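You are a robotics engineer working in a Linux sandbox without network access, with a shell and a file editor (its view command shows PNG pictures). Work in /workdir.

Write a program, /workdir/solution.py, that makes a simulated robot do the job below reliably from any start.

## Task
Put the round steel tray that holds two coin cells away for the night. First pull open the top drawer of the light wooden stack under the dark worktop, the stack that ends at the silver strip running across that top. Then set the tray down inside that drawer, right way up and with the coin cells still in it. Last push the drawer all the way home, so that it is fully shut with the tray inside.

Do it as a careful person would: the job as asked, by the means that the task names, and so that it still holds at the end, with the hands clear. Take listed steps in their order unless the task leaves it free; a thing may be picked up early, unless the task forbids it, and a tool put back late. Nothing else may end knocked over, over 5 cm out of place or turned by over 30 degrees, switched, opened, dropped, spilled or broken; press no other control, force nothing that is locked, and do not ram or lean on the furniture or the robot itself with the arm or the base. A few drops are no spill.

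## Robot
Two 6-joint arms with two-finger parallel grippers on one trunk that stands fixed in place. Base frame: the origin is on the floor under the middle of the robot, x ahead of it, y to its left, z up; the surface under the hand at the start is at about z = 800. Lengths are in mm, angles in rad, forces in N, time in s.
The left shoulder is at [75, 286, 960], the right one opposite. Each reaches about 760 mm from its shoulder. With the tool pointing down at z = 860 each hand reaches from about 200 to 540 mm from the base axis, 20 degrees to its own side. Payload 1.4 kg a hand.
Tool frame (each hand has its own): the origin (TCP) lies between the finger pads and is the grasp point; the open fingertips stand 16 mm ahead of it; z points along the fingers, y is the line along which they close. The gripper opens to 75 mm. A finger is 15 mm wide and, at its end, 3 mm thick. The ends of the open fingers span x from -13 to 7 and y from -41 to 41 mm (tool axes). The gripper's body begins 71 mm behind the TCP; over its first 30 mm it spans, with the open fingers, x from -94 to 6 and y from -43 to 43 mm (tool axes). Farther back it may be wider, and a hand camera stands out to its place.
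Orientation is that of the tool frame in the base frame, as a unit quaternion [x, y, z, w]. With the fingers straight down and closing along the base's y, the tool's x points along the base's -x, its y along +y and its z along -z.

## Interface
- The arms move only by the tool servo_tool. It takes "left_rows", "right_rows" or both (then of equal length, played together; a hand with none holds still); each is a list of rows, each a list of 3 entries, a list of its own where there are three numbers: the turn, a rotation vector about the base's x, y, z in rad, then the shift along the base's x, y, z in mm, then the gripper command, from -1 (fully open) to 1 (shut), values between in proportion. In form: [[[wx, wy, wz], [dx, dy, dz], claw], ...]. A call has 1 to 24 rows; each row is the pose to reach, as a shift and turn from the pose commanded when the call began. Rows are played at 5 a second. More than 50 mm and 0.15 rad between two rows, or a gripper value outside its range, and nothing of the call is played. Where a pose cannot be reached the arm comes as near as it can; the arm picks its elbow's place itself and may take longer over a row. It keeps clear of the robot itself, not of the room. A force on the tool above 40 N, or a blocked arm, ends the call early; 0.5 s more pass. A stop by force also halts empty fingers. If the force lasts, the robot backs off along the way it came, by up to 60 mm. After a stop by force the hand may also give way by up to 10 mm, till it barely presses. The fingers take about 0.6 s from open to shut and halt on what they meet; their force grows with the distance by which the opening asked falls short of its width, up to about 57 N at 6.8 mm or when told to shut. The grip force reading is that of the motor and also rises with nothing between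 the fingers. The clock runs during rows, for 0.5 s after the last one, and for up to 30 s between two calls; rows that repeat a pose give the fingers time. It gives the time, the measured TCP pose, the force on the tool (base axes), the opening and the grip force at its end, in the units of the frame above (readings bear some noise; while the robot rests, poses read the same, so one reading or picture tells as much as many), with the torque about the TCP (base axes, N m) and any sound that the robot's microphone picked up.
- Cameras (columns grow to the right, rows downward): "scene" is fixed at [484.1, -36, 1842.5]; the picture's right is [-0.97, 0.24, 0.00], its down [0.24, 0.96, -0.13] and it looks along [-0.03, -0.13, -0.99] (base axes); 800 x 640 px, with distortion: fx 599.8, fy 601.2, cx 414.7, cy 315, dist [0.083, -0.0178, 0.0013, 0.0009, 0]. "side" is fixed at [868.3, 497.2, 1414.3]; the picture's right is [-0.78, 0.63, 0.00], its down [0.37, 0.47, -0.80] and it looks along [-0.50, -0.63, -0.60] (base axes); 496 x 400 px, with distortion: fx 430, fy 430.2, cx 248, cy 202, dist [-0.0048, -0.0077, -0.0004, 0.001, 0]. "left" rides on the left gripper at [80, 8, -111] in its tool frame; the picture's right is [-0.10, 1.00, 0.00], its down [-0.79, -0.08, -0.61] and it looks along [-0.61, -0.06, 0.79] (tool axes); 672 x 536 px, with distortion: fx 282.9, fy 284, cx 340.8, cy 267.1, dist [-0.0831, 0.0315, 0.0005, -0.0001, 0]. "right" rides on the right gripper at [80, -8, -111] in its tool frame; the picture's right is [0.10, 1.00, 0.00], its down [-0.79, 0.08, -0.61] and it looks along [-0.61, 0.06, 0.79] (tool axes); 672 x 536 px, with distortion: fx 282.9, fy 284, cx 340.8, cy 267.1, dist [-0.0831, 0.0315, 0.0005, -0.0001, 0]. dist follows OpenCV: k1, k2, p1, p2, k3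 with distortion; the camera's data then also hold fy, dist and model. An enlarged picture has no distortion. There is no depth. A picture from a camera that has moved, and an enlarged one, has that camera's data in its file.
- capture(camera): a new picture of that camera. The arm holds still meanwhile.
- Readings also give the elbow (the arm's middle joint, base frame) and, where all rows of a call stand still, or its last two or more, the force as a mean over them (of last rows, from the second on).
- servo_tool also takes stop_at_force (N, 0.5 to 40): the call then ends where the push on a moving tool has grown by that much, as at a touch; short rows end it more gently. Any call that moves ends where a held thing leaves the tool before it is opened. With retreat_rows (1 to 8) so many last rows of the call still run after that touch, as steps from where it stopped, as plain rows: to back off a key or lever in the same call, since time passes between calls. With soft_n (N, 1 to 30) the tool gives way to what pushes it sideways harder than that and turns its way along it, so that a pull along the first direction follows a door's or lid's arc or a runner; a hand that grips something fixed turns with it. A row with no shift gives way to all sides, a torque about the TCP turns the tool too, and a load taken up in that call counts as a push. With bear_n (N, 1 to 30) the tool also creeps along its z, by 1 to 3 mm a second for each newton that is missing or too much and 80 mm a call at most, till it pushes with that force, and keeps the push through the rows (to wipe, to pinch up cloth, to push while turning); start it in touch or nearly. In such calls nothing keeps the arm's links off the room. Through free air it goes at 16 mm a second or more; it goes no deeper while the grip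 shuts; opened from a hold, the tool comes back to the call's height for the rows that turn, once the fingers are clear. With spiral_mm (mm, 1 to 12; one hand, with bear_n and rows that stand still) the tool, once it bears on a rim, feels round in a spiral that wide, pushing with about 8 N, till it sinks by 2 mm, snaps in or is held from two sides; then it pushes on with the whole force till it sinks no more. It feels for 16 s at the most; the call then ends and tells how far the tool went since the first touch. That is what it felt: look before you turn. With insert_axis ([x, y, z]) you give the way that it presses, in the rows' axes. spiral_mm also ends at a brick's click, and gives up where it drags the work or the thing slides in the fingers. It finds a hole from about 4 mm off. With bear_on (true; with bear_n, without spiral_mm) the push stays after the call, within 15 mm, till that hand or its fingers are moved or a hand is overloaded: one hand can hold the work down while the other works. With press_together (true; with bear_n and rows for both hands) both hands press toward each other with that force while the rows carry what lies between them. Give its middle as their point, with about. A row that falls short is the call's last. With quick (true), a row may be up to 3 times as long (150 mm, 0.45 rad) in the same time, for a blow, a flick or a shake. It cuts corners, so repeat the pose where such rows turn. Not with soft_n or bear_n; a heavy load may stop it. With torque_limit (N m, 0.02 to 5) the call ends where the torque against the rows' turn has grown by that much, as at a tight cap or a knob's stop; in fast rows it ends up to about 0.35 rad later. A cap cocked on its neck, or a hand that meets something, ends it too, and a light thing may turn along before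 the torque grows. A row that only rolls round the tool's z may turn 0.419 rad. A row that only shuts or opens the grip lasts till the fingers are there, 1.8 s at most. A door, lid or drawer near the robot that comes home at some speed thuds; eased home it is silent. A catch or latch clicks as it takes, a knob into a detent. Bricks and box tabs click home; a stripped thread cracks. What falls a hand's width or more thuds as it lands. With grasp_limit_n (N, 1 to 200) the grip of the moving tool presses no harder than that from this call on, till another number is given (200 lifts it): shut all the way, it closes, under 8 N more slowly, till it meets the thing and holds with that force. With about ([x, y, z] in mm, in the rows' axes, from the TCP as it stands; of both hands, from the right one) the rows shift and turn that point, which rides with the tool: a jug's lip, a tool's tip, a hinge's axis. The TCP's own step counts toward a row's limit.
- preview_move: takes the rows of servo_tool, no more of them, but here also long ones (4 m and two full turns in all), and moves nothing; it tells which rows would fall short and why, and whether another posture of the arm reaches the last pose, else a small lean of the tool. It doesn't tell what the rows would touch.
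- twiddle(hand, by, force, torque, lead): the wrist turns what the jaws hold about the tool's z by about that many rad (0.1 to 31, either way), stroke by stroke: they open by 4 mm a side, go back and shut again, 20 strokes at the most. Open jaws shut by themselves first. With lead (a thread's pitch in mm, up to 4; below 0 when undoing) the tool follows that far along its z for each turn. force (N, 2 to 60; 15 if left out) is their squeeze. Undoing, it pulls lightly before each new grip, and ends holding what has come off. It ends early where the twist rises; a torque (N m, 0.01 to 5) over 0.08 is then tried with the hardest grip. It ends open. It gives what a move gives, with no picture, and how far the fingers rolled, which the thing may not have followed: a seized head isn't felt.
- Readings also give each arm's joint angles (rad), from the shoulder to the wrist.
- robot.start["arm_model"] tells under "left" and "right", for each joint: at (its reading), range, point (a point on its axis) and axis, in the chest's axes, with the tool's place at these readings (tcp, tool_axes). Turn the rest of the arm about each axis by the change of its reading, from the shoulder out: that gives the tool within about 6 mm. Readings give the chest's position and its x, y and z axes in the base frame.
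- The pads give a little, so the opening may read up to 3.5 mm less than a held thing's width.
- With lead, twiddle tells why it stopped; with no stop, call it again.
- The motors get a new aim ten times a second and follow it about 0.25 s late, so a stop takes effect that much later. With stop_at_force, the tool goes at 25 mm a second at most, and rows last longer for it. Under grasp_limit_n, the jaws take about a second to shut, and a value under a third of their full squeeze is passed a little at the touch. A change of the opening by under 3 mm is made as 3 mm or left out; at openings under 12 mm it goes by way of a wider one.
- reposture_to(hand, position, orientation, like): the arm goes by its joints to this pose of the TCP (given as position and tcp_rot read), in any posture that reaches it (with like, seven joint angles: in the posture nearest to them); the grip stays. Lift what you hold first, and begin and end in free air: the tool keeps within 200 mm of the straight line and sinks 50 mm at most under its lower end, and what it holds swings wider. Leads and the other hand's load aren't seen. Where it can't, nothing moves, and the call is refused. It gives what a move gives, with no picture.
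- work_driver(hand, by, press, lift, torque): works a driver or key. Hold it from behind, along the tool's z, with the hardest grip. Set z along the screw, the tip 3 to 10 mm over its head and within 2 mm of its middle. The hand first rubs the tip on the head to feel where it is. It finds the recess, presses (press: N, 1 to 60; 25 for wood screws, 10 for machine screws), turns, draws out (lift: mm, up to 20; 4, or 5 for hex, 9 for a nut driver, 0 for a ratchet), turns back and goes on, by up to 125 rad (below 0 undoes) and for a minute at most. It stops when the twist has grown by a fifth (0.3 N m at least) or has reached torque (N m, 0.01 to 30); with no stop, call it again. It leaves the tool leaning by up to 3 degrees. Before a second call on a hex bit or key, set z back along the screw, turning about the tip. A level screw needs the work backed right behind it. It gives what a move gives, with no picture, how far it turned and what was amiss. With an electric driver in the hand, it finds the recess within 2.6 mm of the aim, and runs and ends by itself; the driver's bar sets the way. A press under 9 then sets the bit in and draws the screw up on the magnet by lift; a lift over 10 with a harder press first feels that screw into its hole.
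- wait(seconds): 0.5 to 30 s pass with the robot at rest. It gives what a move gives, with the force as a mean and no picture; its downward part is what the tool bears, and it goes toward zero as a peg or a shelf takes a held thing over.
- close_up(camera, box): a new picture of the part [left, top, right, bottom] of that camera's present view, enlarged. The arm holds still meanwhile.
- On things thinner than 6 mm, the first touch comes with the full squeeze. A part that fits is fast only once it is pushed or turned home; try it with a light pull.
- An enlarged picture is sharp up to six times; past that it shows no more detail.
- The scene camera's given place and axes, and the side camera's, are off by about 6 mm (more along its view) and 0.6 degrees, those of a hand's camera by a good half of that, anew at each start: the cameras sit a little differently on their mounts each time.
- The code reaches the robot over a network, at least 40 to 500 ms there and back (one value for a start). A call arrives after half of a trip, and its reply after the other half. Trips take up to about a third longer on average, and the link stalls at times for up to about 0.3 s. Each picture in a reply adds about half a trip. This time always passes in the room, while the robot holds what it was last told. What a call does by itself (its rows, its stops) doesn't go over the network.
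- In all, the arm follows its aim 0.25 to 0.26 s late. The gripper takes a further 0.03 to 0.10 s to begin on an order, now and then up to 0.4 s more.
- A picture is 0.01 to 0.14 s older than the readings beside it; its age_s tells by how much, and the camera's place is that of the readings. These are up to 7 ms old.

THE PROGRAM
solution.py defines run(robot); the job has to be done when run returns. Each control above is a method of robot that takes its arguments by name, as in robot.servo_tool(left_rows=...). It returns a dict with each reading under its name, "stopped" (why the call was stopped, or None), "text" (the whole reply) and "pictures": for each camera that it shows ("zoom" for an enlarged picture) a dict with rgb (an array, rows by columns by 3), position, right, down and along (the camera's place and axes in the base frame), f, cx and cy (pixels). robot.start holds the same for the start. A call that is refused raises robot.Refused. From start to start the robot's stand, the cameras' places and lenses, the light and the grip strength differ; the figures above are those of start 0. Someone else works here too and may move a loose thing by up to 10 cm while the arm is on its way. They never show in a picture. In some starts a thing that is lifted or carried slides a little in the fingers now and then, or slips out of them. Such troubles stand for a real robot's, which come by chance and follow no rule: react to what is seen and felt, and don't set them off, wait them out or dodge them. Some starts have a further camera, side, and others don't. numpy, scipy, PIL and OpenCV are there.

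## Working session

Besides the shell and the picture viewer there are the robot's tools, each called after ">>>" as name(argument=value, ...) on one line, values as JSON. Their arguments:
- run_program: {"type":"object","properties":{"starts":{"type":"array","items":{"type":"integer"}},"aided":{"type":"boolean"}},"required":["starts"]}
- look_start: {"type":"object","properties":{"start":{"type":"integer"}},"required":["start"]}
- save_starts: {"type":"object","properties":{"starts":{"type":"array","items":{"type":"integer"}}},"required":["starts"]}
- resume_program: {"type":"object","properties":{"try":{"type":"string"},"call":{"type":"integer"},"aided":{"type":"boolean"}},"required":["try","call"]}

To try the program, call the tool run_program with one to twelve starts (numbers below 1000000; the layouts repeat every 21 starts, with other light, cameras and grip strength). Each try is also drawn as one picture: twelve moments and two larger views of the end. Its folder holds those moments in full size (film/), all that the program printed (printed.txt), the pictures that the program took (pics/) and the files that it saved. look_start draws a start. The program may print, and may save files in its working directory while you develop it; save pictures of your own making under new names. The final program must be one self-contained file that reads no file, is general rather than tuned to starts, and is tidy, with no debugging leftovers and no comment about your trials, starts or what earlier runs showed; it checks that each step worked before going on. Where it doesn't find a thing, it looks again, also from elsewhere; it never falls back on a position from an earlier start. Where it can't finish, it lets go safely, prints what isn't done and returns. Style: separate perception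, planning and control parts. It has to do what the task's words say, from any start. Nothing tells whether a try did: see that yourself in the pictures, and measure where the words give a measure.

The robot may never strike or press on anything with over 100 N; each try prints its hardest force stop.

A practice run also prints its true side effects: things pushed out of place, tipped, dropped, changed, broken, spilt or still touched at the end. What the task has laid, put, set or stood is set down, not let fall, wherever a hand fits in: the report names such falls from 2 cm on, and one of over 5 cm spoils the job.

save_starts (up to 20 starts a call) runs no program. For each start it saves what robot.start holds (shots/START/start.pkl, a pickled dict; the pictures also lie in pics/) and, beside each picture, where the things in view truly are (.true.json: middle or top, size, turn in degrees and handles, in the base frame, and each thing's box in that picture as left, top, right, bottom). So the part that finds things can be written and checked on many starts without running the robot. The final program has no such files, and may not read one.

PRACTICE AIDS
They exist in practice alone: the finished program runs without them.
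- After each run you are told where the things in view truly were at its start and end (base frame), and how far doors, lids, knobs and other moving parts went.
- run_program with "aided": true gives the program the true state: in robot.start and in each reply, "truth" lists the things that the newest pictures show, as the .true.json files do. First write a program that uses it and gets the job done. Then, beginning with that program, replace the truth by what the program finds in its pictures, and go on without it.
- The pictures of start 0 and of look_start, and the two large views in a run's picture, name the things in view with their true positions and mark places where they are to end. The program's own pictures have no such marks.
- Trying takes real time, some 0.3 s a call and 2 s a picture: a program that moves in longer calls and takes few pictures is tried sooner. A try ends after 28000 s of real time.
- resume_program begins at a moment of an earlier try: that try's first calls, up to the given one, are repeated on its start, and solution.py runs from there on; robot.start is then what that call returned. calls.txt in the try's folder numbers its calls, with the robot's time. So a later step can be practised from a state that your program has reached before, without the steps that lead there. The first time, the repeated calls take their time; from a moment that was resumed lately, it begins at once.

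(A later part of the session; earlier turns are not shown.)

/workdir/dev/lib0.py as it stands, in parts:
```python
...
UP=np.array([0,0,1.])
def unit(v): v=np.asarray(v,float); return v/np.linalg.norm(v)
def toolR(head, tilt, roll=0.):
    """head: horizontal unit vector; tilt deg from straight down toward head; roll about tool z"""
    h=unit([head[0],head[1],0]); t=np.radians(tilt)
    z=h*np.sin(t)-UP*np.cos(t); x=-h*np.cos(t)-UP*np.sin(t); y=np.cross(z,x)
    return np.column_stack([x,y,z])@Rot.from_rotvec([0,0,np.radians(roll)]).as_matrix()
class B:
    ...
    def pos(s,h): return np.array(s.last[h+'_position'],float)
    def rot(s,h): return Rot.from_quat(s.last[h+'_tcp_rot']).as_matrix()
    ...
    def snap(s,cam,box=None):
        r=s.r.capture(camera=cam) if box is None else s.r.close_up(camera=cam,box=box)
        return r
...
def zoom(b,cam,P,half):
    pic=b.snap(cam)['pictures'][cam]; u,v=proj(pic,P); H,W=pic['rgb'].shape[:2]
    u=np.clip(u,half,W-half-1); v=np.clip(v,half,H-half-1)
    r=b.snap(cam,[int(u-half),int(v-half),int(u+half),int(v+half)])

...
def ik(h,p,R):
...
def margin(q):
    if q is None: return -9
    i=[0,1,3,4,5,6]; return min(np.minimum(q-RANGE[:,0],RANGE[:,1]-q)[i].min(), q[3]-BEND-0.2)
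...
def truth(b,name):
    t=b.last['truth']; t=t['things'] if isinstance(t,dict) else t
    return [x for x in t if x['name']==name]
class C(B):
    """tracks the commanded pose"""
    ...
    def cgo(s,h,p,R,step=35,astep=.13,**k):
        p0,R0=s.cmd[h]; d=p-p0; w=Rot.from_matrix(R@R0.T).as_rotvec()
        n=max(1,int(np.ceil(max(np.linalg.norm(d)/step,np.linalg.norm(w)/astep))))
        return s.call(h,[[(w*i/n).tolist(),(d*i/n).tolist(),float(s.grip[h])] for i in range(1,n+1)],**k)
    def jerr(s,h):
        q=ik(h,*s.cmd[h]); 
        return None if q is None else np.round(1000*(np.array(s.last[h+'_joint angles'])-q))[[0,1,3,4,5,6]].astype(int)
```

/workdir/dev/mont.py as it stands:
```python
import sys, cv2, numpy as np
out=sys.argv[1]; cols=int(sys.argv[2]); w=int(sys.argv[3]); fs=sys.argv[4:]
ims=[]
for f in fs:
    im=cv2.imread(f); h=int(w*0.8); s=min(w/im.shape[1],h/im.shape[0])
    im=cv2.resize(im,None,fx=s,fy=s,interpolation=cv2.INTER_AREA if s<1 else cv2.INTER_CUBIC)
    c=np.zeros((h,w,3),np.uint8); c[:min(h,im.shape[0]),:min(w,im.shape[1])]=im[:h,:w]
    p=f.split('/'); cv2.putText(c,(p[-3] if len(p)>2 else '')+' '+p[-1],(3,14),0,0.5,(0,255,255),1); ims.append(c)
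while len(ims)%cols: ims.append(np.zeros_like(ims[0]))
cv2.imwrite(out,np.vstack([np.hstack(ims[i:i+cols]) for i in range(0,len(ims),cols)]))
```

>>> run_program(starts=[4], aided=true)

```text
start 4: the program ran to its end; ended at 40 s after 55 calls; force stops 0; side effects: none; picture: runs/008_start4/film.png
truly, at the start (base frame, mm): left top drawer middle [720.0, 156.0, 635.0], slid to 0.0 (shut 0.0, open 360.0); steel parts dish middle [672.0, 177.0, 815.0], turned -45.0 degrees; 480 GB drive middle [498.0, 654.0, 805.0], turned -41.0 degrees; 8 GB memory module middle [417.0, 728.0, 803.0], turned -51.0 degrees; far left top drawer middle [390.0, 486.0, 635.0], slid to 0.0 (shut 0.0, open 360.0); antistatic pad middle [523.0, 679.0, 801.0], turned -45.0 degrees; used 120 GB drive middle [587.0, 580.0, 805.0], turned 41.0 degrees; laptop battery pack middle [557.0, 741.0, 811.0], turned -43.0 degrees
truly, at the end (base frame, mm): left top drawer middle [716.0, 153.0, 635.0], slid to 5.4 (shut 0.0, open 360.0); steel parts dish middle [672.0, 177.0, 815.0], turned -45.0 degrees; coin cell middle [682.0, 166.0, 816.0], turned -45.0 degrees; coin cell middle [661.0, 188.0, 816.0], turned -45.0 degrees; 480 GB drive middle [498.0, 654.0, 805.0], turned -41.0 degrees; 8 GB memory module middle [417.0, 728.0, 803.0], turned -51.0 degrees; far left top drawer middle [390.0, 486.0, 635.0], slid to 0.0 (shut 0.0, open 360.0); antistatic pad middle [523.0, 679.0, 801.0], turned -45.0 degrees; nylon spudger middle [804.0, 267.0, 802.0], turned -44.0 degrees; used 120 GB drive middle [587.0, 580.0, 805.0], turned 41.0 degrees; dust brush middle [820.0, 290.0, 808.0], turned -41.0 degrees; laptop battery pack middle [557.0, 741.0, 811.0], turned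 -43.0 degrees
truly, parts that move: left top drawer slides from 0 (shut) to 360 (open) mm: 0 at the start, 0 to 5.4 on the way, 5.4 at the end; far left top drawer slides from 0 (shut) to 360 (open) mm: 0 at the start, 0 to 0 on the way, 0 at the end; left second drawer slides from 0 (shut) to 360 (open) mm: 0 at the start, 0 to 0 on the way, 0 at the end
 right 102.5 z 737.9 pitch 18.9 F out -2.3 right 4.7 up -8.4 [-0.0] [-14  32  -7  -8 -15  13] None
    up cmd -20.0 760.0 tip out -10.7 right 102.4 z 739.2 pitch 18.1 F out -5.4 right 6.1 up -10.9 [-0.0] [-14  29   5   1 -15   9] None
    up cmd -20.0 765.0 tip out -10.3 right 102.7 z 739.9 pitch 17.4 F out -3.5 right 5.1 up -9.7 [-0.0] [-14  36   0   9 -14   6] None
    up cmd -20.0 770.0 tip out -10.6 right 102.5 z 742.1 pitch 16.9 F out -4.6 right 5.3 up -9.5 [-0.0] [-12  31   9  16 -14   2] None
    up cmd -20.0 775.0 tip out -10.4 right 102.3 z 743.2 pitch 16.4 F out -3.0 right 4.0 up -7.8 [-0.0] [-12  37   6  23 -10   1] None
    up cmd -20.0 780.0 tip out -10.6 right 102.0 z 745.9 pitch 16.1 F out -2.1 right 4.3 up -8.3 [-0.0] [-12  41   4  27 -10  -1] None
    up cmd -20.0 785.0 tip out -10.5 right 102.3 z 750.3 pitch 15.2 F out 1.6 right 2.1 up -5.4 [-0.0] [-12  32  16  31 -11 -10] None
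    up cmd -20.0 790.0 tip out -10.7 right 102.3 z 753.2 pitch 14.8 F out -3.6 right 4.6 up -11.1 [-0.0] [-11  42   7  31  -6  -8] None
    up cmd -20.0 795.0 tip out -10.7 right 101.8 z 758.2 pitch 14.6 F out -2.3 right 4.6 up -7.7 [-0.0] [-11  37  12  29  -8 -12] None
    pull 0 cmd -15.0 795.0 tip out -8.8 right 101.1 z 756.9 pitch 12.0 F out -0.9 right 1.9 up -3.9 [0.4] [-6 39  2 53 -1 -9] None
    pull 1 cmd -10.0 795.0 tip out -5.0 right 99.9 z 756.8 pitch 10.7 F out -6.5 right 5.5 up -11.1 [1.8] [ -1  33   7  60  11 -16] None
    pull 2 cmd -5.0 795.0 tip out -0.4 right 100.5 z 756.6 pitch 9.3 F out -7.6 right 3.0 up -8.9 [2.9] [  0  40  -2  61  16 -20] None
    pull 3 cmd -0.0 795.0 tip out 3.7 right 99.4 z 755.8 pitch 8.2 F out -4.9 right 2.8 up -8.4 [4.3] [  3  42  -5  63  21 -20] None
    pull 4 cmd 5.0 795.0 tip out 8.2 right 97.0 z 765.8 pitch 8.6 F out -4.2 right 1.8 up -6.1 [5.4] [  5  32   1  40  13 -14] None
    pull 5 cmd 10.0 795.0 tip out 9.7 right 99.2 z 787.1 pitch 10.9 F out -6.1 right 3.0 up -7.8 [5.4] [  4  18 -10   4  10  -2] None
    pull 6 cmd 15.0 795.0 tip out 15.1 right 97.5 z 783.4 pitch 9.7 F out -4.4 right 1.7 up -5.2 [5.4] [  5  25 -12   2  10   3] None
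    pull 7 cmd 20.0 795.0 tip out 21.1 right 98.2 z 786.6 pitch 8.8 F out -3.7 right 1.7 up -5.2 [5.4] [ 4 15  0 -2  9  3] None
    pull 8 cmd 25.0 795.0 tip out 25.9 right 97.8 z 785.4 pitch 8.2 F out -4.1 right 2.1 up -4.8 [5.4] [ 3 20 -6  3  1  6] None
    pull 9 cmd 30.0 795.0 tip out 30.8 right 97.9 z 785.8 pitch 7.6 F out -2.1 right 2.7 up -5.2 [5.4] [ 3 21 -7 -4  6  9] None
```

```bash
cd /workdir; d=$(ls -d runs/* | tail -1); cat $d/printed.txt | head -24; python3 dev/mont.py /tmp/m.png 2 672 $(ls $d/pics/*zoom*.png)
```

```text
    a cmd 147.8 818.3 tip out 149.1 right 96.0 z 819.3 pitch -20.4 F out 3.8 right -3.7 up 3.2 [0.0] [  3 -14   7  14  -4  -6] None
    pre cmd 60.0 730.0 tip out 60.6 right 103.4 z 732.5 pitch 0.9 F out 4.7 right -2.9 up 5.9 [0.0] [ -5 -18   7  21  -2  -7] None
    pre cmd 20.0 730.0 tip out 20.1 right 103.4 z 735.1 pitch 8.5 F out 4.9 right -2.3 up 4.6 [0.0] [ -6 -16   8   9  -8  -4] None
    in cmd 10.0 730.0 tip out 9.4 right 102.3 z 733.2 pitch 11.1 F out 5.7 right -2.9 up 5.2 [0.0] [ -5  -6  -4   7 -10  -1] None
    in cmd 6.0 730.0 tip out 6.5 right 103.0 z 733.2 pitch 12.3 F out 7.3 right -5.6 up 7.9 [0.0] [ -5 -16  12   6  -7  -5] None
    in cmd 2.0 730.0 tip out 2.3 right 103.3 z 733.9 pitch 13.8 F out 4.4 right -2.7 up 5.6 [0.0] [ -7 -19  15   5  -9  -9] None
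    in cmd -2.0 730.0 tip out -1.9 right 102.7 z 733.8 pitch 15.8 F out 5.9 right -3.0 up 6.7 [0.0] [ -6 -20  19   5 -10  -7] None
    in cmd -6.0 730.0 tip out -6.1 right 102.4 z 735.6 pitch 20.2 F out 7.6 right -4.2 up 8.4 [0.0] [ -5 -19  17  -3 -11  -5] None
    in cmd -10.0 730.0 tip out -9.3 right 102.7 z 737.3 pitch 20.6 F out 7.9 right -4.5 up 8.9 [-0.0] [ -7 -23  24 -12 -13  -3] None
    in cmd -14.0 730.0 tip out -9.5 right 102.5 z 737.4 pitch 21.4 F out 9.0 right -4.3 up 6.5 [-0.0] [-11 -15  27 -39 -17  -1] None
    in cmd -18.0 730.0 tip out -9.9 right 102.5 z 737.9 pitch 22.2 F out 10.0 right -4.8 up 4.8 [-0.0] [-14 -10  29 -64 -19   5] None
    in cmd -22.0 730.0 tip out -10.5 right 102.5 z 738.4 pitch 22.8 F out -0.1 right 3.6 up -8.1 [-0.0] [-16   9  11 -84 -22  12] None
    in cmd -26.0 730.0 tip out -10.8 right 102.4 z 738.4 pitch 22.8 F out 4.4 right 3.0 up -4.8 [-0.0] [ -20    6   32 -111  -24   16] None
    out cmd -20.0 730.0 tip out -10.1 right 102.2 z 736.7 pitch 22.7 F out 9.9 right -3.8 up 5.5 [-0.0] [-16   4  14 -70 -21  13] None
    up cmd -20.0 735.0 tip out -10.3 right 102.2 z 737.5 pitch 21.8 F out -4.5 right 5.9 up -10.4 [-0.0] [-14  11   9 -58 -15  13] None
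    up cmd -20.0 740.0 tip out -10.3 right 102.2 z 737.3 pitch 21.2 F out -2.8 right 4.5 up -5.8 [-0.0] [-14  21  -3 -44 -15  13] None
    up cmd -20.0 745.0 tip out -10.3 right 102.5 z 737.6 pitch 20.3 F out -1.9 right 4.9 up -7.2 [-0.0] [-14  17   8 -32 -15  13] None
    up cmd -20.0 750.0 tip out -10.3 right 102.5 z 737.6 pitch 19.5 F out -1.9 right 3.9 up -7.9 [-0.0] [-14  24   3 -21 -15  13] None
    up cmd -20.0 755.0 tip out -10.2 right 102.5 z 737.9 pitch 18.9 F out -2.3 right 4.7 up -8.4 [-0.0] [-14  32  -7  -8 -15  13] None
    up cmd -20.0 760.0 tip out -10.7 right 102.4 z 739.2 pitch 18.1 F out -5.4 right 6.1 up -10.9 [-0.0] [-14  29   5   1 -15   9] None
    up cmd -20.0 765.0 tip out -10.3 right 102.7 z 739.9 pitch 17.4 F out -3.5 right 5.1 up -9.7 [-0.0] [-14  36   0   9 -14   6] None
    up cmd -20.0 770.0 tip out -10.6 right 102.5 z 742.1 pitch 16.9 F out -4.6 right 5.3 up -9.5 [-0.0] [-12  31   9  16 -14   2] None
    up cmd -20.0 775.0 tip out -10.4 right 102.3 z 743.2 pitch 16.4 F out -3.0 right 4.0 up -7.8 [-0.0] [-12  37   6  23 -10   1] None
    up cmd -20.0 780.0 tip out -10.6 right 102.0 z 745.9 pitch 16.1 F out -2.1 right 4.3 up -8.3 [-0.0] [-12  41   4  27 -10  -1] None
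```

View /tmp/m.png

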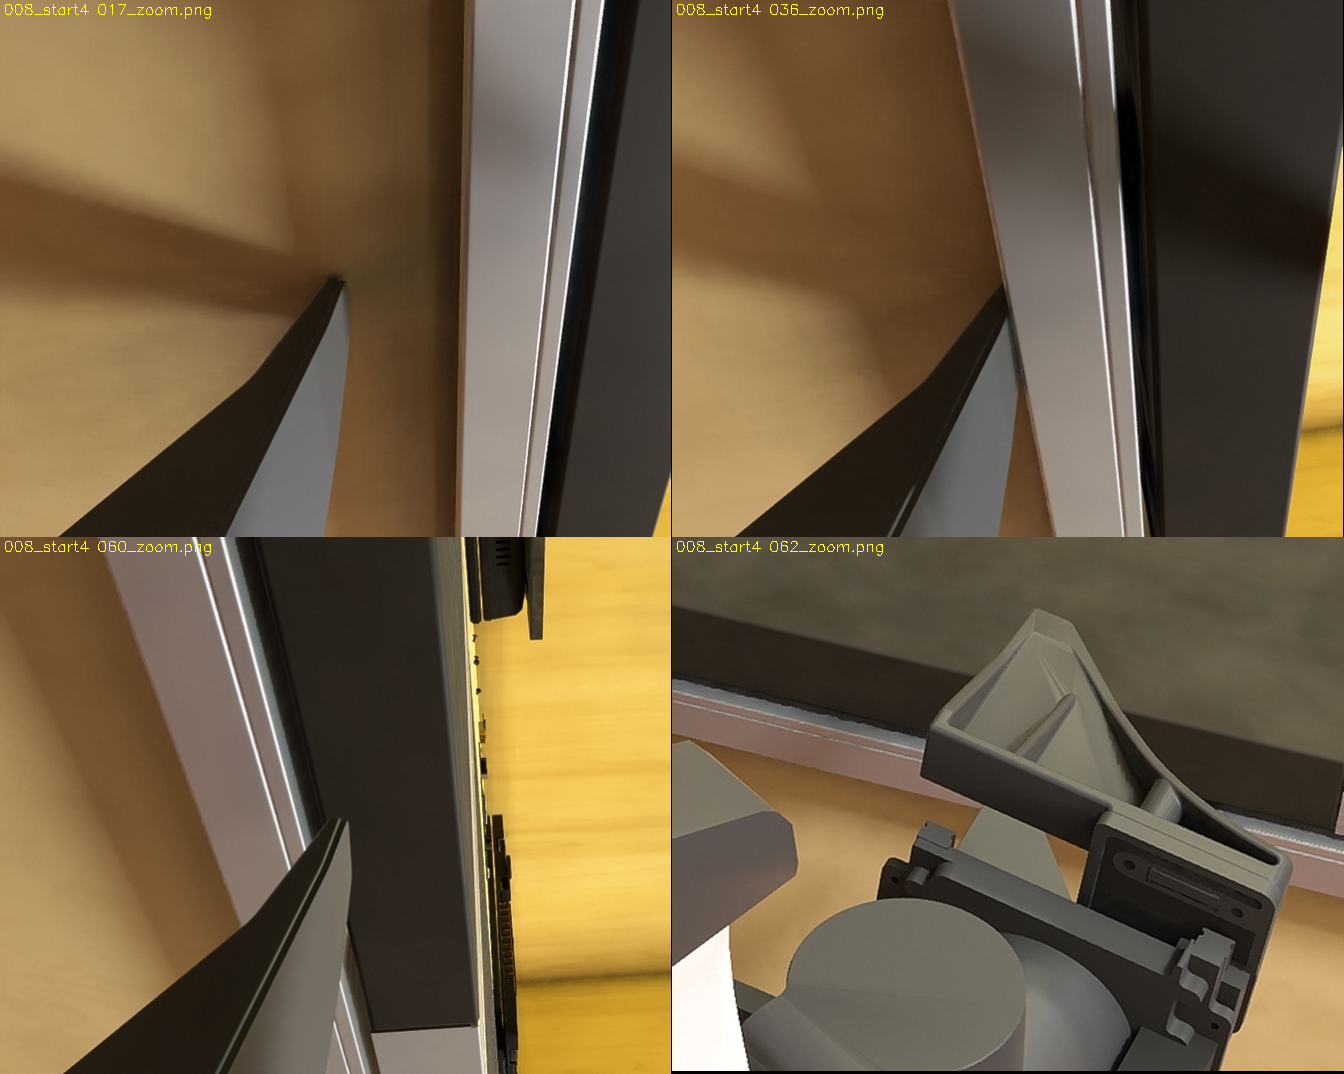

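```bash
cd /workdir/dev; cat >> lib0.py <<'EOF'
def chain(h,q):
    sg=1 if h=='left' else -1
    P=np.array([[60,300*sg,919],[80,300*sg,960],[80,300*sg,1224],[20,300*sg,1469],[20,300*sg,1543],[20,300*sg,1543.]])
    A=np.array([[0,0,-sg],[0,1,0],[0,1,0],[0,1,0],[-sg,0,0],[0,1,0.]])
    q=np.asarray(q)[[0,1,3,4,5,6]]; R=np.eye(3);t=np.zeros(3);pts=[];axs=[]
    for i in range(6):
        pts.append(R@P[i]+t); axs.append(R@A[i])
        Ri=Rot.from_rotvec(A[i]*q[i]).as_matrix(); t=R@(P[i]-Ri@P[i])+t;R=R@Ri
    return R@[64,sg*133.7,1543]+t, R@np.array([[1,0,0],[0,0,sg],[0,-sg,0.]]).T, np.array(pts), np.array(axs)
KP=np.array([80,80,80,10,10,10.])
def loaded(h,p,R,at,F):
    """pose to command so that the tool rests at p,R while it pushes with F at point at"""
    q=ik(h,p,R); _,_,P,A=chain(h,q)
    tau=np.einsum('ij,ij->i',A,np.cross(at-P,F))/1000
    q=q.copy(); q[[0,1,3,4,5,6]]+=tau/KP
    return q
LOG=[]
_call=C.call
def _logged(s,h,rows,**k):
    r=_call(s,h,rows,**k); LOG.append((h,s.cmd[h],{a:b for a,b in r.items() if a!='pictures'})); pickle.dump(LOG,open('log.pkl','wb')); return r
C.call=_logged
EOF
python3 - <<'EOF'
import sys; sys.path.insert(0,'/workdir/dev')
from lib0 import *
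for h in ('left','right'):
    q=np.array([.3,.5,0,1.2,-.4,1.9,.7]); p,R,_,_=chain(h,q); print(ik(h,p,R))
EOF
cat > p6.py <<'EOF'
def run(robot):
    b=C(robot)
    H=np.array([595,31,759.]); out=unit([-1,-1,0]); inn=-out; right=np.cross(inn,UP)
    h='right'
    a=np.radians(-10); head=inn*np.cos(a)-right*np.sin(a)
    R=toolR(head,90+17,90); sg=-np.sign(R[2,1]); tip=np.array([0,sg*37.5,16])
    def rep(tag):
        t=b.pos(h)+b.rot(h)@tip-H; F=np.array(b.last[h+'_contact_force']); c=b.cmd[h][0]+b.cmd[h][1]@tip-H
        dr=[x['now'] for x in truth(b,'left top drawer')]
        print('   ',tag,'cmd %.1f %.1f'%(c@out,c[2]+759),'tip out %.1f right %.1f z %.1f'%(t@out,t@right,t[2]+759),'pitch %.1f'%np.degrees(np.arcsin(b.rot(h)[2,2])),'F out %.1f right %.1f up %.1f'%(F@out,F@right,F[2]),dr,b.jerr(h),b.last[h+'_finger_gap'],b.last['stopped'])
    def go(o,z,F=np.zeros(3),top=5,**k):
        for pitch in np.arange(top,-60,-.5):
            R=toolR(head,90+pitch,90); at=H+right*100+out*o+UP*(z-759); p=at-R@tip
            if ik(h,p,R) is None: continue
            q=loaded(h,p,R,at,F)
            if margin(q)>0.04: break
        b.cgo(h,*chain(h,q)[:2],**k)
    b.cgo(h,H+right*100+out*150+UP*100,toolR(head,70,90)); rep('a')
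    go(60,730); rep('pre')
    go(20,730); rep('pre')
    for o in range(0,-20,-4):
        go(o,730,step=2); rep('in')
    go(-8,730); rep('out')
    go(-8,750,step=5); rep('up')
    for f in (2,4,6):
        go(-8,752,UP*f,step=8); rep('press')
    zoom(b,h,b.pos(h)+b.rot(h)@tip,80)
    for o in range(-4,40,4):
        go(o,752,UP*6+out*2,step=1.5); b.snap(h); rep('pull %d'%o)
    zoom(b,h,b.pos(h)+b.rot(h)@tip,80)
    zoom(b,'side',H+right*100,40)
    # pinch
    for g in (0.,.4):
        b.grip[h]=g; tip[1]=sg*37.5*(1-g)/2; go(o,752,UP*3,step=8); rep('close')
    b.grip[h]=1.; tip[1]=sg*9; go(o,752,step=8); go(o,752); rep('close')
    zoom(b,'side',H+right*100,40)
    for o in range(60,330,40):
        go(o,752,out*3,step=8); b.snap(h); rep('pull %d'%o)
    b.snap('side'); b.snap('scene'); b.snap('left')
EOF
cat lib0.py p6.py > ../solution.py
```

```text
[ 0.3  0.5  0.   1.2 -0.4  1.9  0.7]
[ 0.3  0.5  0.   1.2 -0.4  1.9  0.7]
```

>>> run_program(starts=[4], aided=true)

```text
start 4: the program ran to its end; ended at 59 s after 64 calls; force stops 0; side effects: none; picture: runs/009_start4/film.png
truly, at the start (base frame, mm): left top drawer middle [720.0, 156.0, 635.0], slid to 0.0 (shut 0.0, open 360.0); steel parts dish middle [672.0, 177.0, 815.0], turned -45.0 degrees; 480 GB drive middle [498.0, 654.0, 805.0], turned -41.0 degrees; 8 GB memory module middle [417.0, 728.0, 803.0], turned -51.0 degrees; far left top drawer middle [390.0, 486.0, 635.0], slid to 0.0 (shut 0.0, open 360.0); antistatic pad middle [523.0, 679.0, 801.0], turned -45.0 degrees; used 120 GB drive middle [587.0, 580.0, 805.0], turned 41.0 degrees; laptop battery pack middle [557.0, 741.0, 811.0], turned -43.0 degrees
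truly, at the end (base frame, mm): left top drawer middle [719.0, 156.0, 635.0], slid to 0.7 (shut 0.0, open 360.0); steel parts dish middle [672.0, 177.0, 815.0], turned -45.0 degrees; 480 GB drive middle [498.0, 654.0, 805.0], turned -41.0 degrees; 8 GB memory module middle [417.0, 728.0, 803.0], turned -51.0 degrees; far left top drawer middle [390.0, 486.0, 635.0], slid to 0.0 (shut 0.0, open 360.0); antistatic pad middle [523.0, 679.0, 801.0], turned -45.0 degrees; used 120 GB drive middle [587.0, 580.0, 805.0], turned 41.0 degrees; laptop battery pack middle [557.0, 741.0, 811.0], turned -43.0 degrees
truly, parts that move: left top drawer slides from 0 (shut) to 360 (open) mm: 0 at the start, 0 to 1.2 on the way, 0.7 at the end; far left top drawer slides from 0 (shut) to 360 (open) mm: 0 at the start, 0 to 0 on the way, 0 at the end; left second drawer slides from 0 (shut) to 360 (open) mm: 0 at the start, 0 to 0 on the way, 0 at the end
47  17 114   8 -25] 75.1 None
    pull 8 cmd 0.1 818.7 tip out 3.7 right 106.4 z 784.4 pitch 10.3 F out -5.4 right 2.5 up -6.9 [0.7] [  2  31   4  55   1 -17] 75.1 None
    pull 12 cmd 3.9 817.9 tip out 4.3 right 107.2 z 803.5 pitch 13.2 F out -3.1 right 1.8 up -4.0 [0.7] [  4  23  -9  11   4 -11] 75.1 None
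    pull 16 cmd 7.6 817.2 tip out 7.2 right 107.0 z 806.3 pitch 12.9 F out -3.5 right 2.1 up -3.9 [0.7] [ 6 16 -6  8  8 -7] 75.1 None
    pull 20 cmd 11.4 816.4 tip out 11.5 right 107.7 z 805.3 pitch 12.3 F out -2.6 right 1.1 up -3.8 [0.7] [ 5 19 -7  7 10 -4] 75.1 None
    pull 24 cmd 15.1 815.7 tip out 15.7 right 108.0 z 805.3 pitch 11.9 F out -2.8 right 1.1 up -4.2 [0.7] [ 3 21 -8  2  5  0] 75.1 None
    pull 28 cmd 18.6 814.8 tip out 19.4 right 107.5 z 807.2 pitch 11.2 F out -4.9 right 1.8 up -5.3 [0.7] [ 3 16 -1 -8  8  2] 75.1 None
    pull 32 cmd 22.4 814.0 tip out 23.3 right 108.1 z 806.9 pitch 10.6 F out -3.9 right 1.6 up -4.4 [0.7] [ 4 14  0 -6  9  3] 75.1 None
    pull 36 cmd 26.2 813.3 tip out 26.9 right 107.8 z 806.4 pitch 9.8 F out -3.3 right 1.5 up -4.0 [0.7] [ 5 11  2 -2 11  4] 75.1 None
    close cmd 30.5 785.3 tip out 29.6 right 104.2 z 790.1 pitch 8.6 F out 2.0 right -1.1 up 3.4 [0.7] [ -1 -12   4   2   0  -1] 38.0 None
    close cmd 31.0 785.2 tip out 30.2 right 103.6 z 790.1 pitch 8.5 F out 2.7 right -2.0 up 4.6 [0.7] [  1 -15  10   3   0  -1] 22.9 None
    close cmd 36.0 752.0 tip out 35.1 right 100.6 z 759.7 pitch 5.7 F out 2.8 right -1.4 up 4.3 [0.7] [  0 -16   9  -8   1  -2] 0.0 None
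    pull 60 cmd 64.8 746.1 tip out 64.9 right 100.2 z 737.3 pitch 0.4 F out -2.5 right 1.8 up -5.6 [0.7] [ 4 15 -7 10  5  5] 0.0 None
    pull 100 cmd 105.1 745.4 tip out 106.4 right 100.3 z 738.1 pitch -4.8 F out -1.1 right -1.4 up -5.4 [0.7] [ 2 14  0  2  5  3] 0.0 None
    pull 140 cmd 145.3 745.2 tip out 146.5 right 99.1 z 739.9 pitch -8.7 F out 0.0 right -1.4 up -5.9 [0.7] [ 3 10  1 -2  6  3] 0.0 None
    pull 180 cmd 185.3 745.4 tip out 185.5 right 98.5 z 741.9 pitch -12.1 F out -2.1 right -0.2 up -5.7 [0.7] [ 6  9  3 -6 13  3] 0.0 None
    pull 220 cmd 225.2 746.1 tip out 225.1 right 98.4 z 741.1 pitch -14.7 F out -1.8 right -0.1 up -4.5 [0.7] [ 6 11 -1 -2 12  7] 0.0 None
    pull 260 cmd 264.7 747.0 tip out 264.6 right 98.2 z 741.0 pitch -16.3 F out -2.8 right 0.0 up -5.9 [0.7] [ 5 17 -3 -2 12 12] 0.0 None
    pull 300 cmd 304.1 748.1 tip out 304.0 right 99.3 z 742.8 pitch -16.8 F out -1.1 right -0.1 up -5.5 [0.7] [ 3 18 -5 -4 11  9] 0.0 None
```

```bash
cd /workdir; d=$(ls -d runs/* | tail -1); cat $d/printed.txt | head -24; ls $d; python3 dev/mont.py /tmp/m.png 3 672 $(ls $d/pics/*zoom*.png) $(ls $d/pics/*.png | tail -4)
```

```text
    a cmd 147.8 818.3 tip out 148.7 right 96.8 z 820.0 pitch -20.4 F out -0.0 right 0.6 up 0.4 [0.0] [  5 -15   7  14  -1  -4] 75.1 None
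    pre cmd 60.0 730.0 tip out 60.7 right 103.4 z 731.7 pitch 1.6 F out 4.2 right -3.0 up 5.1 [0.0] [ -7 -10   1  13  -7  -2] 75.1 None
    pre cmd 20.0 730.0 tip out 20.2 right 102.8 z 737.1 pitch 5.7 F out 4.6 right -2.3 up 4.2 [0.0] [ -7 -11   3  -6 -12  -1] 75.1 None
    in cmd -0.0 730.0 tip out -0.2 right 102.6 z 737.3 pitch 5.8 F out 7.2 right -3.4 up 5.3 [0.0] [ -6 -10   1  -6 -11   1] 75.1 None
    in cmd -4.0 730.0 tip out -4.6 right 102.0 z 738.2 pitch 5.9 F out -0.4 right -0.3 up -1.4 [0.0] [ -5 -11   2  -7 -10   2] 75.1 None
    in cmd -8.0 730.0 tip out -8.0 right 102.7 z 738.0 pitch 5.8 F out 6.2 right -3.5 up 6.1 [0.0] [ -7 -12   5  -8 -12   2] 75.1 None
    in cmd -12.0 730.0 tip out -11.0 right 102.4 z 737.4 pitch 5.8 F out 8.7 right -2.8 up 6.8 [-0.0] [ -6 -12  10 -12 -12   4] 74.8 None
    in cmd -16.0 730.0 tip out -11.5 right 102.2 z 737.4 pitch 6.2 F out 12.4 right -4.8 up 8.0 [-0.0] [-14 -12  21 -31 -25  11] 74.8 None
    out cmd -8.0 730.0 tip out -6.9 right 99.9 z 730.0 pitch 5.3 F out -5.2 right 5.7 up -8.4 [-0.0] [ -4   6  -5  -6 -10   7] 75.1 None
    up cmd -8.0 750.0 tip out -3.6 right 98.9 z 741.8 pitch 4.4 F out -5.8 right 4.5 up -8.2 [-0.0] [-4 11  7 -9 -5  7] 75.1 None
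    press cmd -12.7 776.9 tip out -6.1 right 101.4 z 755.7 pitch 6.2 F out -5.1 right 4.1 up -7.4 [0.0] [-4 16 15 18 -2 -3] 75.1 None
    press cmd -16.1 801.9 tip out -6.5 right 101.4 z 756.8 pitch 6.3 F out 1.7 right 0.0 up -4.1 [-0.0] [ -4  32  24  62  -2 -12] 75.1 None
    press cmd -18.4 826.9 tip out -6.3 right 102.0 z 757.6 pitch 6.4 F out -2.1 right 1.9 up -6.8 [-0.0] [ -4  47  34 106  -4 -21] 75.1 None
    pull -4 cmd -11.7 820.8 tip out -4.7 right 104.3 z 757.2 pitch 6.4 F out -4.2 right 2.4 up -7.3 [0.1] [  1  52   6 118   0 -21] 75.1 None
    pull 0 cmd -7.6 820.1 tip out -1.5 right 103.4 z 757.1 pitch 6.6 F out -6.1 right 2.4 up -9.9 [0.4] [  5  57   1 111   6 -19] 75.1 None
    pull 4 cmd -3.6 819.4 tip out 2.8 right 102.0 z 756.6 pitch 6.4 F out -0.8 right -1.9 up -5.0 [1.2] [  8  47  17 114   8 -25] 75.1 None
    pull 8 cmd 0.1 818.7 tip out 3.7 right 106.4 z 784.4 pitch 10.3 F out -5.4 right 2.5 up -6.9 [0.7] [  2  31   4  55   1 -17] 75.1 None
    pull 12 cmd 3.9 817.9 tip out 4.3 right 107.2 z 803.5 pitch 13.2 F out -3.1 right 1.8 up -4.0 [0.7] [  4  23  -9  11   4 -11] 75.1 None
    pull 16 cmd 7.6 817.2 tip out 7.2 right 107.0 z 806.3 pitch 12.9 F out -3.5 right 2.1 up -3.9 [0.7] [ 6 16 -6  8  8 -7] 75.1 None
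    pull 20 cmd 11.4 816.4 tip out 11.5 right 107.7 z 805.3 pitch 12.3 F out -2.6 right 1.1 up -3.8 [0.7] [ 5 19 -7  7 10 -4] 75.1 None
    pull 24 cmd 15.1 815.7 tip out 15.7 right 108.0 z 805.3 pitch 11.9 F out -2.8 right 1.1 up -4.2 [0.7] [ 3 21 -8  2  5  0] 75.1 None
    pull 28 cmd 18.6 814.8 tip out 19.4 right 107.5 z 807.2 pitch 11.2 F out -4.9 right 1.8 up -5.3 [0.7] [ 3 16 -1 -8  8  2] 75.1 None
    pull 32 cmd 22.4 814.0 tip out 23.3 right 108.1 z 806.9 pitch 10.6 F out -3.9 right 1.6 up -4.4 [0.7] [ 4 14  0 -6  9  3] 75.1 None
    pull 36 cmd 26.2 813.3 tip out 26.9 right 107.8 z 806.4 pitch 9.8 F out -3.3 right 1.5 up -4.0 [0.7] [ 5 11  2 -2 11  4] 75.1 None
calls.txt
film
film.png
log.pkl
pics
printed.txt
solution.py
```

View /tmp/m.png

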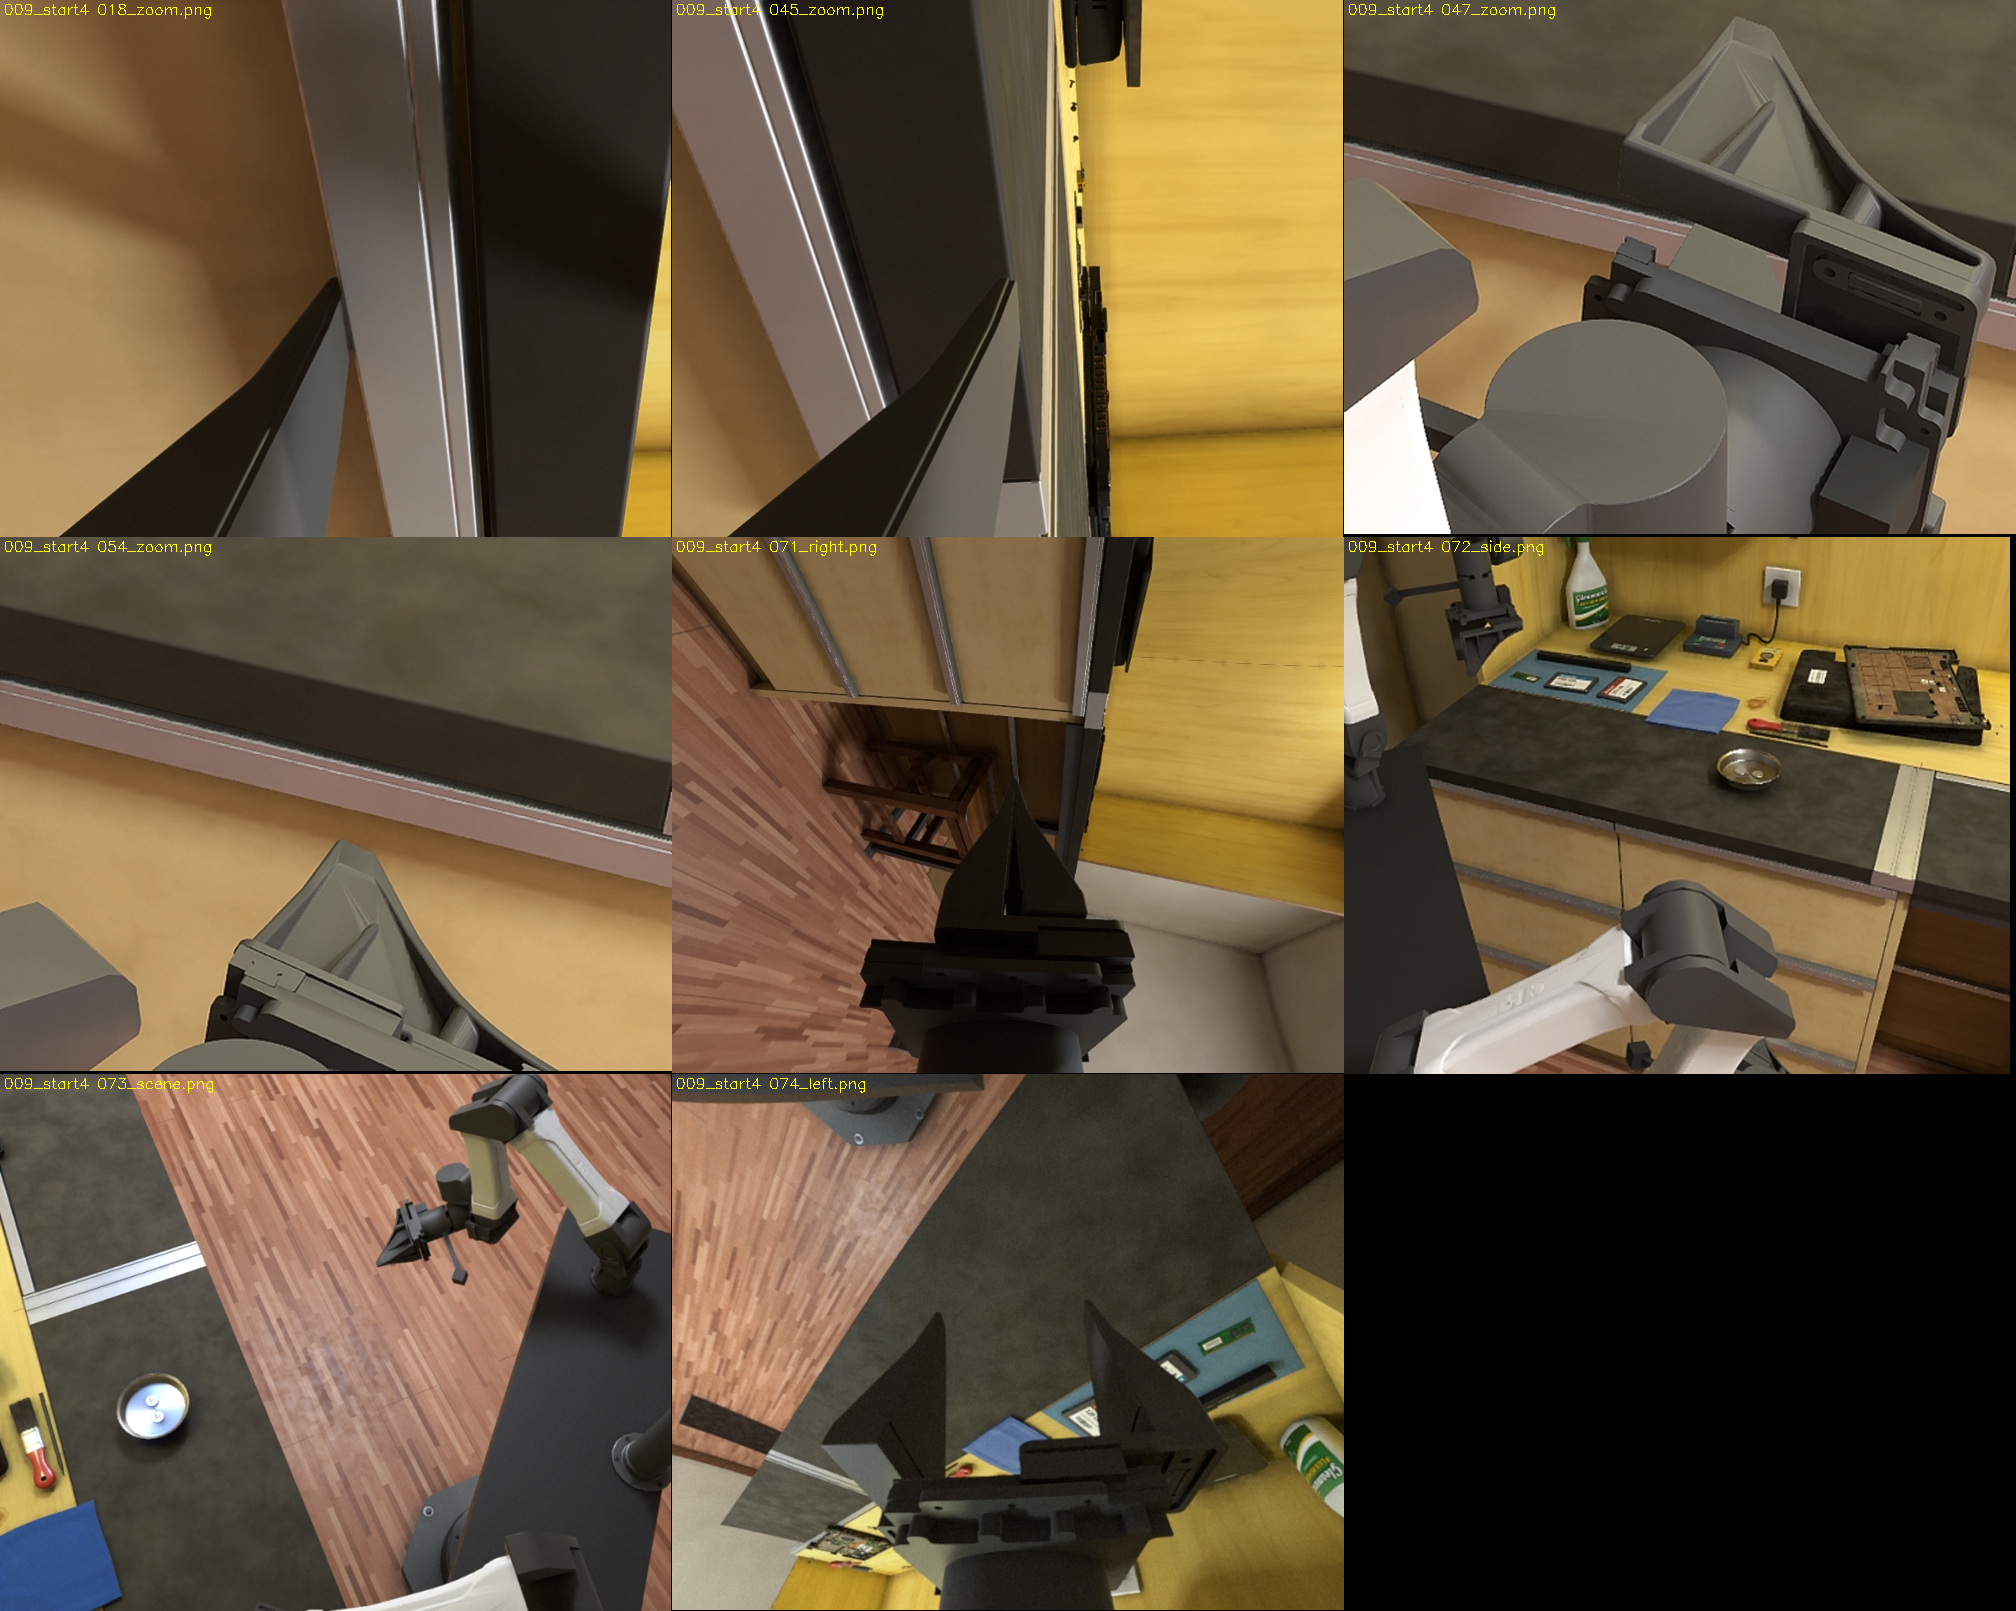

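```bash
cd /workdir/dev; cat > reg.py <<'EOF'
from lib0 import *
import sys
L=pickle.load(open(sys.argv[1],'rb'))
E=[];T=[]
for h,cmd,r in L:
    q=np.array(r[h+'_joint angles']); qc=ik(h,*cmd); p,R,P,A=chain(h,q)
    F=np.array(r[h+'_contact_force']);M=np.array(r[h+'_wrist_torque'])
    tau=np.einsum('ij,ij->i',A,np.cross(p-P,F)/1000+M)
    e=(q-qc)[[0,1,3,4,5,6]]; E.append(e);T.append(tau)
    print((e*1000).round(),tau,F,M, (p-r[h+'_position']))
E=np.array(E);T=np.array(T)
for j in range(6): print(j,np.polyfit(E[:,j],T[:,j],1),np.corrcoef(E[:,j],T[:,j])[0,1])
EOF
python3 reg.py ../runs/009_start4/log.pkl
```

```text
[  5. -15.   7.  14.  -1.  -4.] [-0.19 -0.16 -0.16 -0.03  0.03 -0.01] [ 0.4 -0.4  0.4] [-0.05  0.07  0.07] [-0.09  0.49  0.42]
[ -7. -10.   1.  13.  -7.  -2.] [ 0.55 -1.84 -0.32 -1.07 -0.55  0.17] [-5.1 -0.9  5.1] [-0.08  0.    0.  ] [ 0.11 -0.01  0.45]
[ -7. -11.   3.  -6. -12.  -1.] [ 0.27 -1.64 -0.48 -1.1  -0.47  0.13] [-4.9 -1.6  4.2] [-0.02 -0.11  0.05] [ 0.01 -0.12 -0.03]
[ -6. -10.   1.  -6. -11.   1.] [ 0.32 -1.85 -0.46 -1.4  -0.69  0.23] [-7.5 -2.7  5.3] [ 0.01 -0.09  0.06] [-0.15  0.18 -0.37]
[ -5. -11.   2.  -7. -10.   2.] [ 0.33  0.88  0.51  0.36 -0.12 -0.02] [ 0.1  0.5 -1.4] [0.   0.06 0.06] [ 0.07 -0.18 -0.26]
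[ -7. -12.   5.  -8. -12.   2.] [ 0.67 -2.54 -0.96 -1.56 -0.69  0.27] [-6.9 -1.9  6.1] [ 0.02 -0.09  0.06] [-0.15 -0.26 -0.22]
[ -6. -12.  10. -12. -12.   4.] [-0.44 -2.36 -0.63 -1.45 -0.54  0.3 ] [-8.1 -4.2  6.8] [-0.17  0.17  0.  ] [-0.4   0.48 -0.58]
[-14. -12.  21. -31. -25.  11.] [-0.12 -2.15 -0.17 -1.66 -0.95  0.42] [-12.2  -5.4   8. ] [-0.23  0.33  0.01] [ 0.29 -0.67  0.13]
[ -4.   6.  -5.  -6. -10.   7.] [-2.13  3.88  1.73  2.06  0.92 -0.32] [ 7.7 -0.4 -8.4] [0.   0.12 0.06] [ 0.14 -0.18 -0.19]
[-4. 11.  7. -9. -5.  7.] [-1.26  3.79  1.56  1.95  0.74 -0.29] [ 7.3  0.9 -8.2] [0.05 0.08 0.05] [ 0.16 -0.22  0.64]
[-4. 16. 15. 18. -2. -3.] [-1.22  3.51  1.47  1.76  0.69 -0.3 ] [ 6.5  0.7 -7.4] [0.04 0.03 0.  ] [ 0.24 -0.14  0.69]
[ -4.  32.  24.  62.  -2. -12.] [-0.43  2.74  1.68  0.79 -0.06 -0.23] [-1.2 -1.2 -4.1] [-0.04 -0.05 -0.02] [ 0.25 -0.58  0.14]
[ -4.  47.  34. 106.  -4. -21.] [-0.62  3.9   2.07  1.67  0.23 -0.31] [ 2.8  0.1 -6.8] [-0.09  0.13  0.03] [ 0.16 -0.05  0.38]
[  1.  52.   6. 118.   0. -21.] [-0.38  3.75  1.76  1.74  0.35 -0.34] [ 4.7  1.3 -7.3] [-0.04  0.05  0.02] [ 0.11 -0.24 -0.36]
[  5.  57.   1. 111.   6. -19.] [-0.02  5.02  2.31  2.3   0.43 -0.48] [ 6.   2.6 -9.9] [-0.02  0.01 -0.07] [-0.02  0.27 -0.01]
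[  8.  47.  17. 114.   8. -25.] [ 1.23  3.05  1.74  1.01 -0.3  -0.3 ] [-0.8  1.9 -5. ] [-0.04 -0.06 -0.08] [-0.16  0.16  0.12]
[  2.  31.   4.  55.   1. -17.] [-0.26  3.45  1.47  1.78  0.45 -0.3 ] [ 5.6  2.  -6.9] [ 0.01  0.09 -0.09] [0.1  0.01 0.12]
[  4.  23.  -9.  11.   4. -11.] [-0.33  2.08  0.91  1.12  0.26 -0.2 ] [ 3.5  0.9 -4. ] [-0.05  0.09 -0.02] [0.21 0.14 0.45]
[ 6. 16. -6.  8.  8. -7.] [-0.4   1.85  0.67  1.02  0.32 -0.24] [ 4.   1.  -3.9] [-0.02 -0.01 -0.03] [-0.04  0.28  0.86]
[ 5. 19. -7.  7. 10. -4.] [-0.01  2.    0.89  0.98  0.16 -0.16] [ 2.6  1.1 -3.8] [ 0.01  0.06 -0.04] [0.   0.57 0.44]
[ 3. 21. -8.  2.  5. -0.] [ 0.03  2.15  0.93  1.    0.15 -0.21] [ 2.7  1.2 -4.2] [ 0.01  0.   -0.04] [-0.09  0.18  0.18]
[ 3. 16. -1. -8.  8.  2.] [ 0.15  2.54  0.91  1.33  0.29 -0.25] [ 4.7  2.2 -5.3] [ 0.04  0.01 -0.05] [ 0.19 -0.66  0.14]
[ 4. 14. -0. -6.  9.  3.] [-0.01  2.09  0.72  1.08  0.29 -0.19] [ 3.9  1.6 -4.4] [ 0.06  0.   -0.05] [-0.11  0.55  0.52]
[ 5. 11.  2. -2. 11.  4.] [-0.05  1.89  0.64  0.94  0.25 -0.18] [ 3.4  1.3 -4. ] [ 0.05 -0.02 -0.03] [0.06 0.24 0.23]
[ -1. -12.   4.   2.   0.  -1.] [ 0.14 -1.59 -0.62 -0.72 -0.15  0.2 ] [-2.2 -0.6  3.4] [ 0.    0.06 -0.01] [ 0.51 -0.8   0.31]
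[  1. -15.  10.   3.   0.  -1.] [ 0.47 -2.14 -0.84 -1.05 -0.3   0.27] [-3.3 -0.5  4.6] [0.04 0.03 0.01] [-0.13 -0.06 -0.15]
[  0. -16.   9.  -8.   1.  -2.] [ 0.39 -1.74 -0.65 -0.9  -0.29  0.22] [-3.  -0.5  4. ] [0.03 0.01 0.  ] [ 0.44 -0.21  0.69]
[  0. -16.   9.  -8.   1.  -2.] [ 0.09 -1.95 -0.78 -1.02 -0.21  0.18] [-3.  -1.   4.3] [ 0.01 -0.05 -0.02] [0.14 0.19 0.49]
[ 4. 15. -7. 10.  5.  5.] [-0.42  2.5   0.96  1.23  0.4  -0.21] [ 3.1  0.5 -5.6] [ 0.    0.07 -0.06] [-0.04 -0.17  0.41]
[ 2. 14. -0.  2.  5.  3.] [ 0.88  2.71  1.32  1.01 -0.08 -0.23] [-0.2  1.8 -5.4] [ 0.04 -0.06 -0.09] [-0.54 -0.22 -0.25]
[ 3. 10.  1. -2.  6.  3.] [ 0.55  2.96  1.55  1.1  -0.03 -0.26] [-1.   1.  -5.9] [ 0.02 -0.05 -0.09] [ 0.1  -0.01  0.37]
[ 6.  9.  3. -6. 13.  3.] [ 0.49  2.19  0.66  0.89  0.25 -0.24] [ 1.3  1.6 -5.7] [ 0.   -0.06 -0.09] [-0.02 -0.14 -0.28]
[ 6. 11. -1. -2. 12.  7.] [ 0.39  1.6   0.41  0.68  0.25 -0.16] [ 1.2  1.3 -4.5] [-0.01  0.01 -0.06] [0.05 0.45 0.6 ]
[ 5. 17. -3. -2. 12. 12.] [ 0.58  1.88  0.3   0.81  0.42 -0.16] [ 2.   2.  -5.9] [ 0.    0.05 -0.1 ] [-0.45  0.14  0.02]
[ 3. 18. -5. -4. 11.  9.] [ 0.21  1.76  0.43  0.71  0.43 -0.18] [ 0.7  0.8 -5.5] [-0.01  0.04 -0.07] [-0.08  0.16  0.19]
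0 [30.33 -0.02] 0.24598223151409745
1 [94.16  0.29] 0.853625127394799
2 [6.69 0.59] 0.06661481280657736
3 [14.16  0.29] 0.46769309840556106
4 [25.95  0.04] 0.5404513946692256
5 [ 9.4  -0.08] 0.37858321363108827
```

```bash
cd /workdir/dev; python3 - <<'EOF'
s=open('p6.py').read()
a=s.index("    b.cgo(h,H+right*100+out*150")
s=s[:a].replace("dr,b.jerr(h)","'T %.2f'%(np.array(b.last[h+'_wrist_torque'])@right),dr,b.jerr(h)").replace('top=5','top=22')+'''    b.cgo(h,H+right*100+out*150+UP*100,toolR(head,70,90)); rep('a')
    go(60,730); rep('pre')
    go(20,735); rep('pre')
    go(-9,740,step=8); rep('in')
    go(-10,755,step=5); rep('up')
    for f in (2,4,7,10,13):
        go(-9,757,UP*f+inn*1,step=8); rep('press')
    zoom(b,h,b.pos(h)+b.rot(h)@tip,80)
    for o in range(-6,20,3):
        go(o,757,UP*13+out*4,step=1.5); b.snap(h); rep('pull %d'%o)
        if (b.pos(h)+b.rot(h)@tip)[2]>775: break
    zoom(b,h,b.pos(h)+b.rot(h)@tip,80)
    zoom(b,'side',H+right*100,40)
'''
open('p7.py','w').write(s)
EOF
cat lib0.py p7.py > ../solution.py
```

```text
(no output)
```

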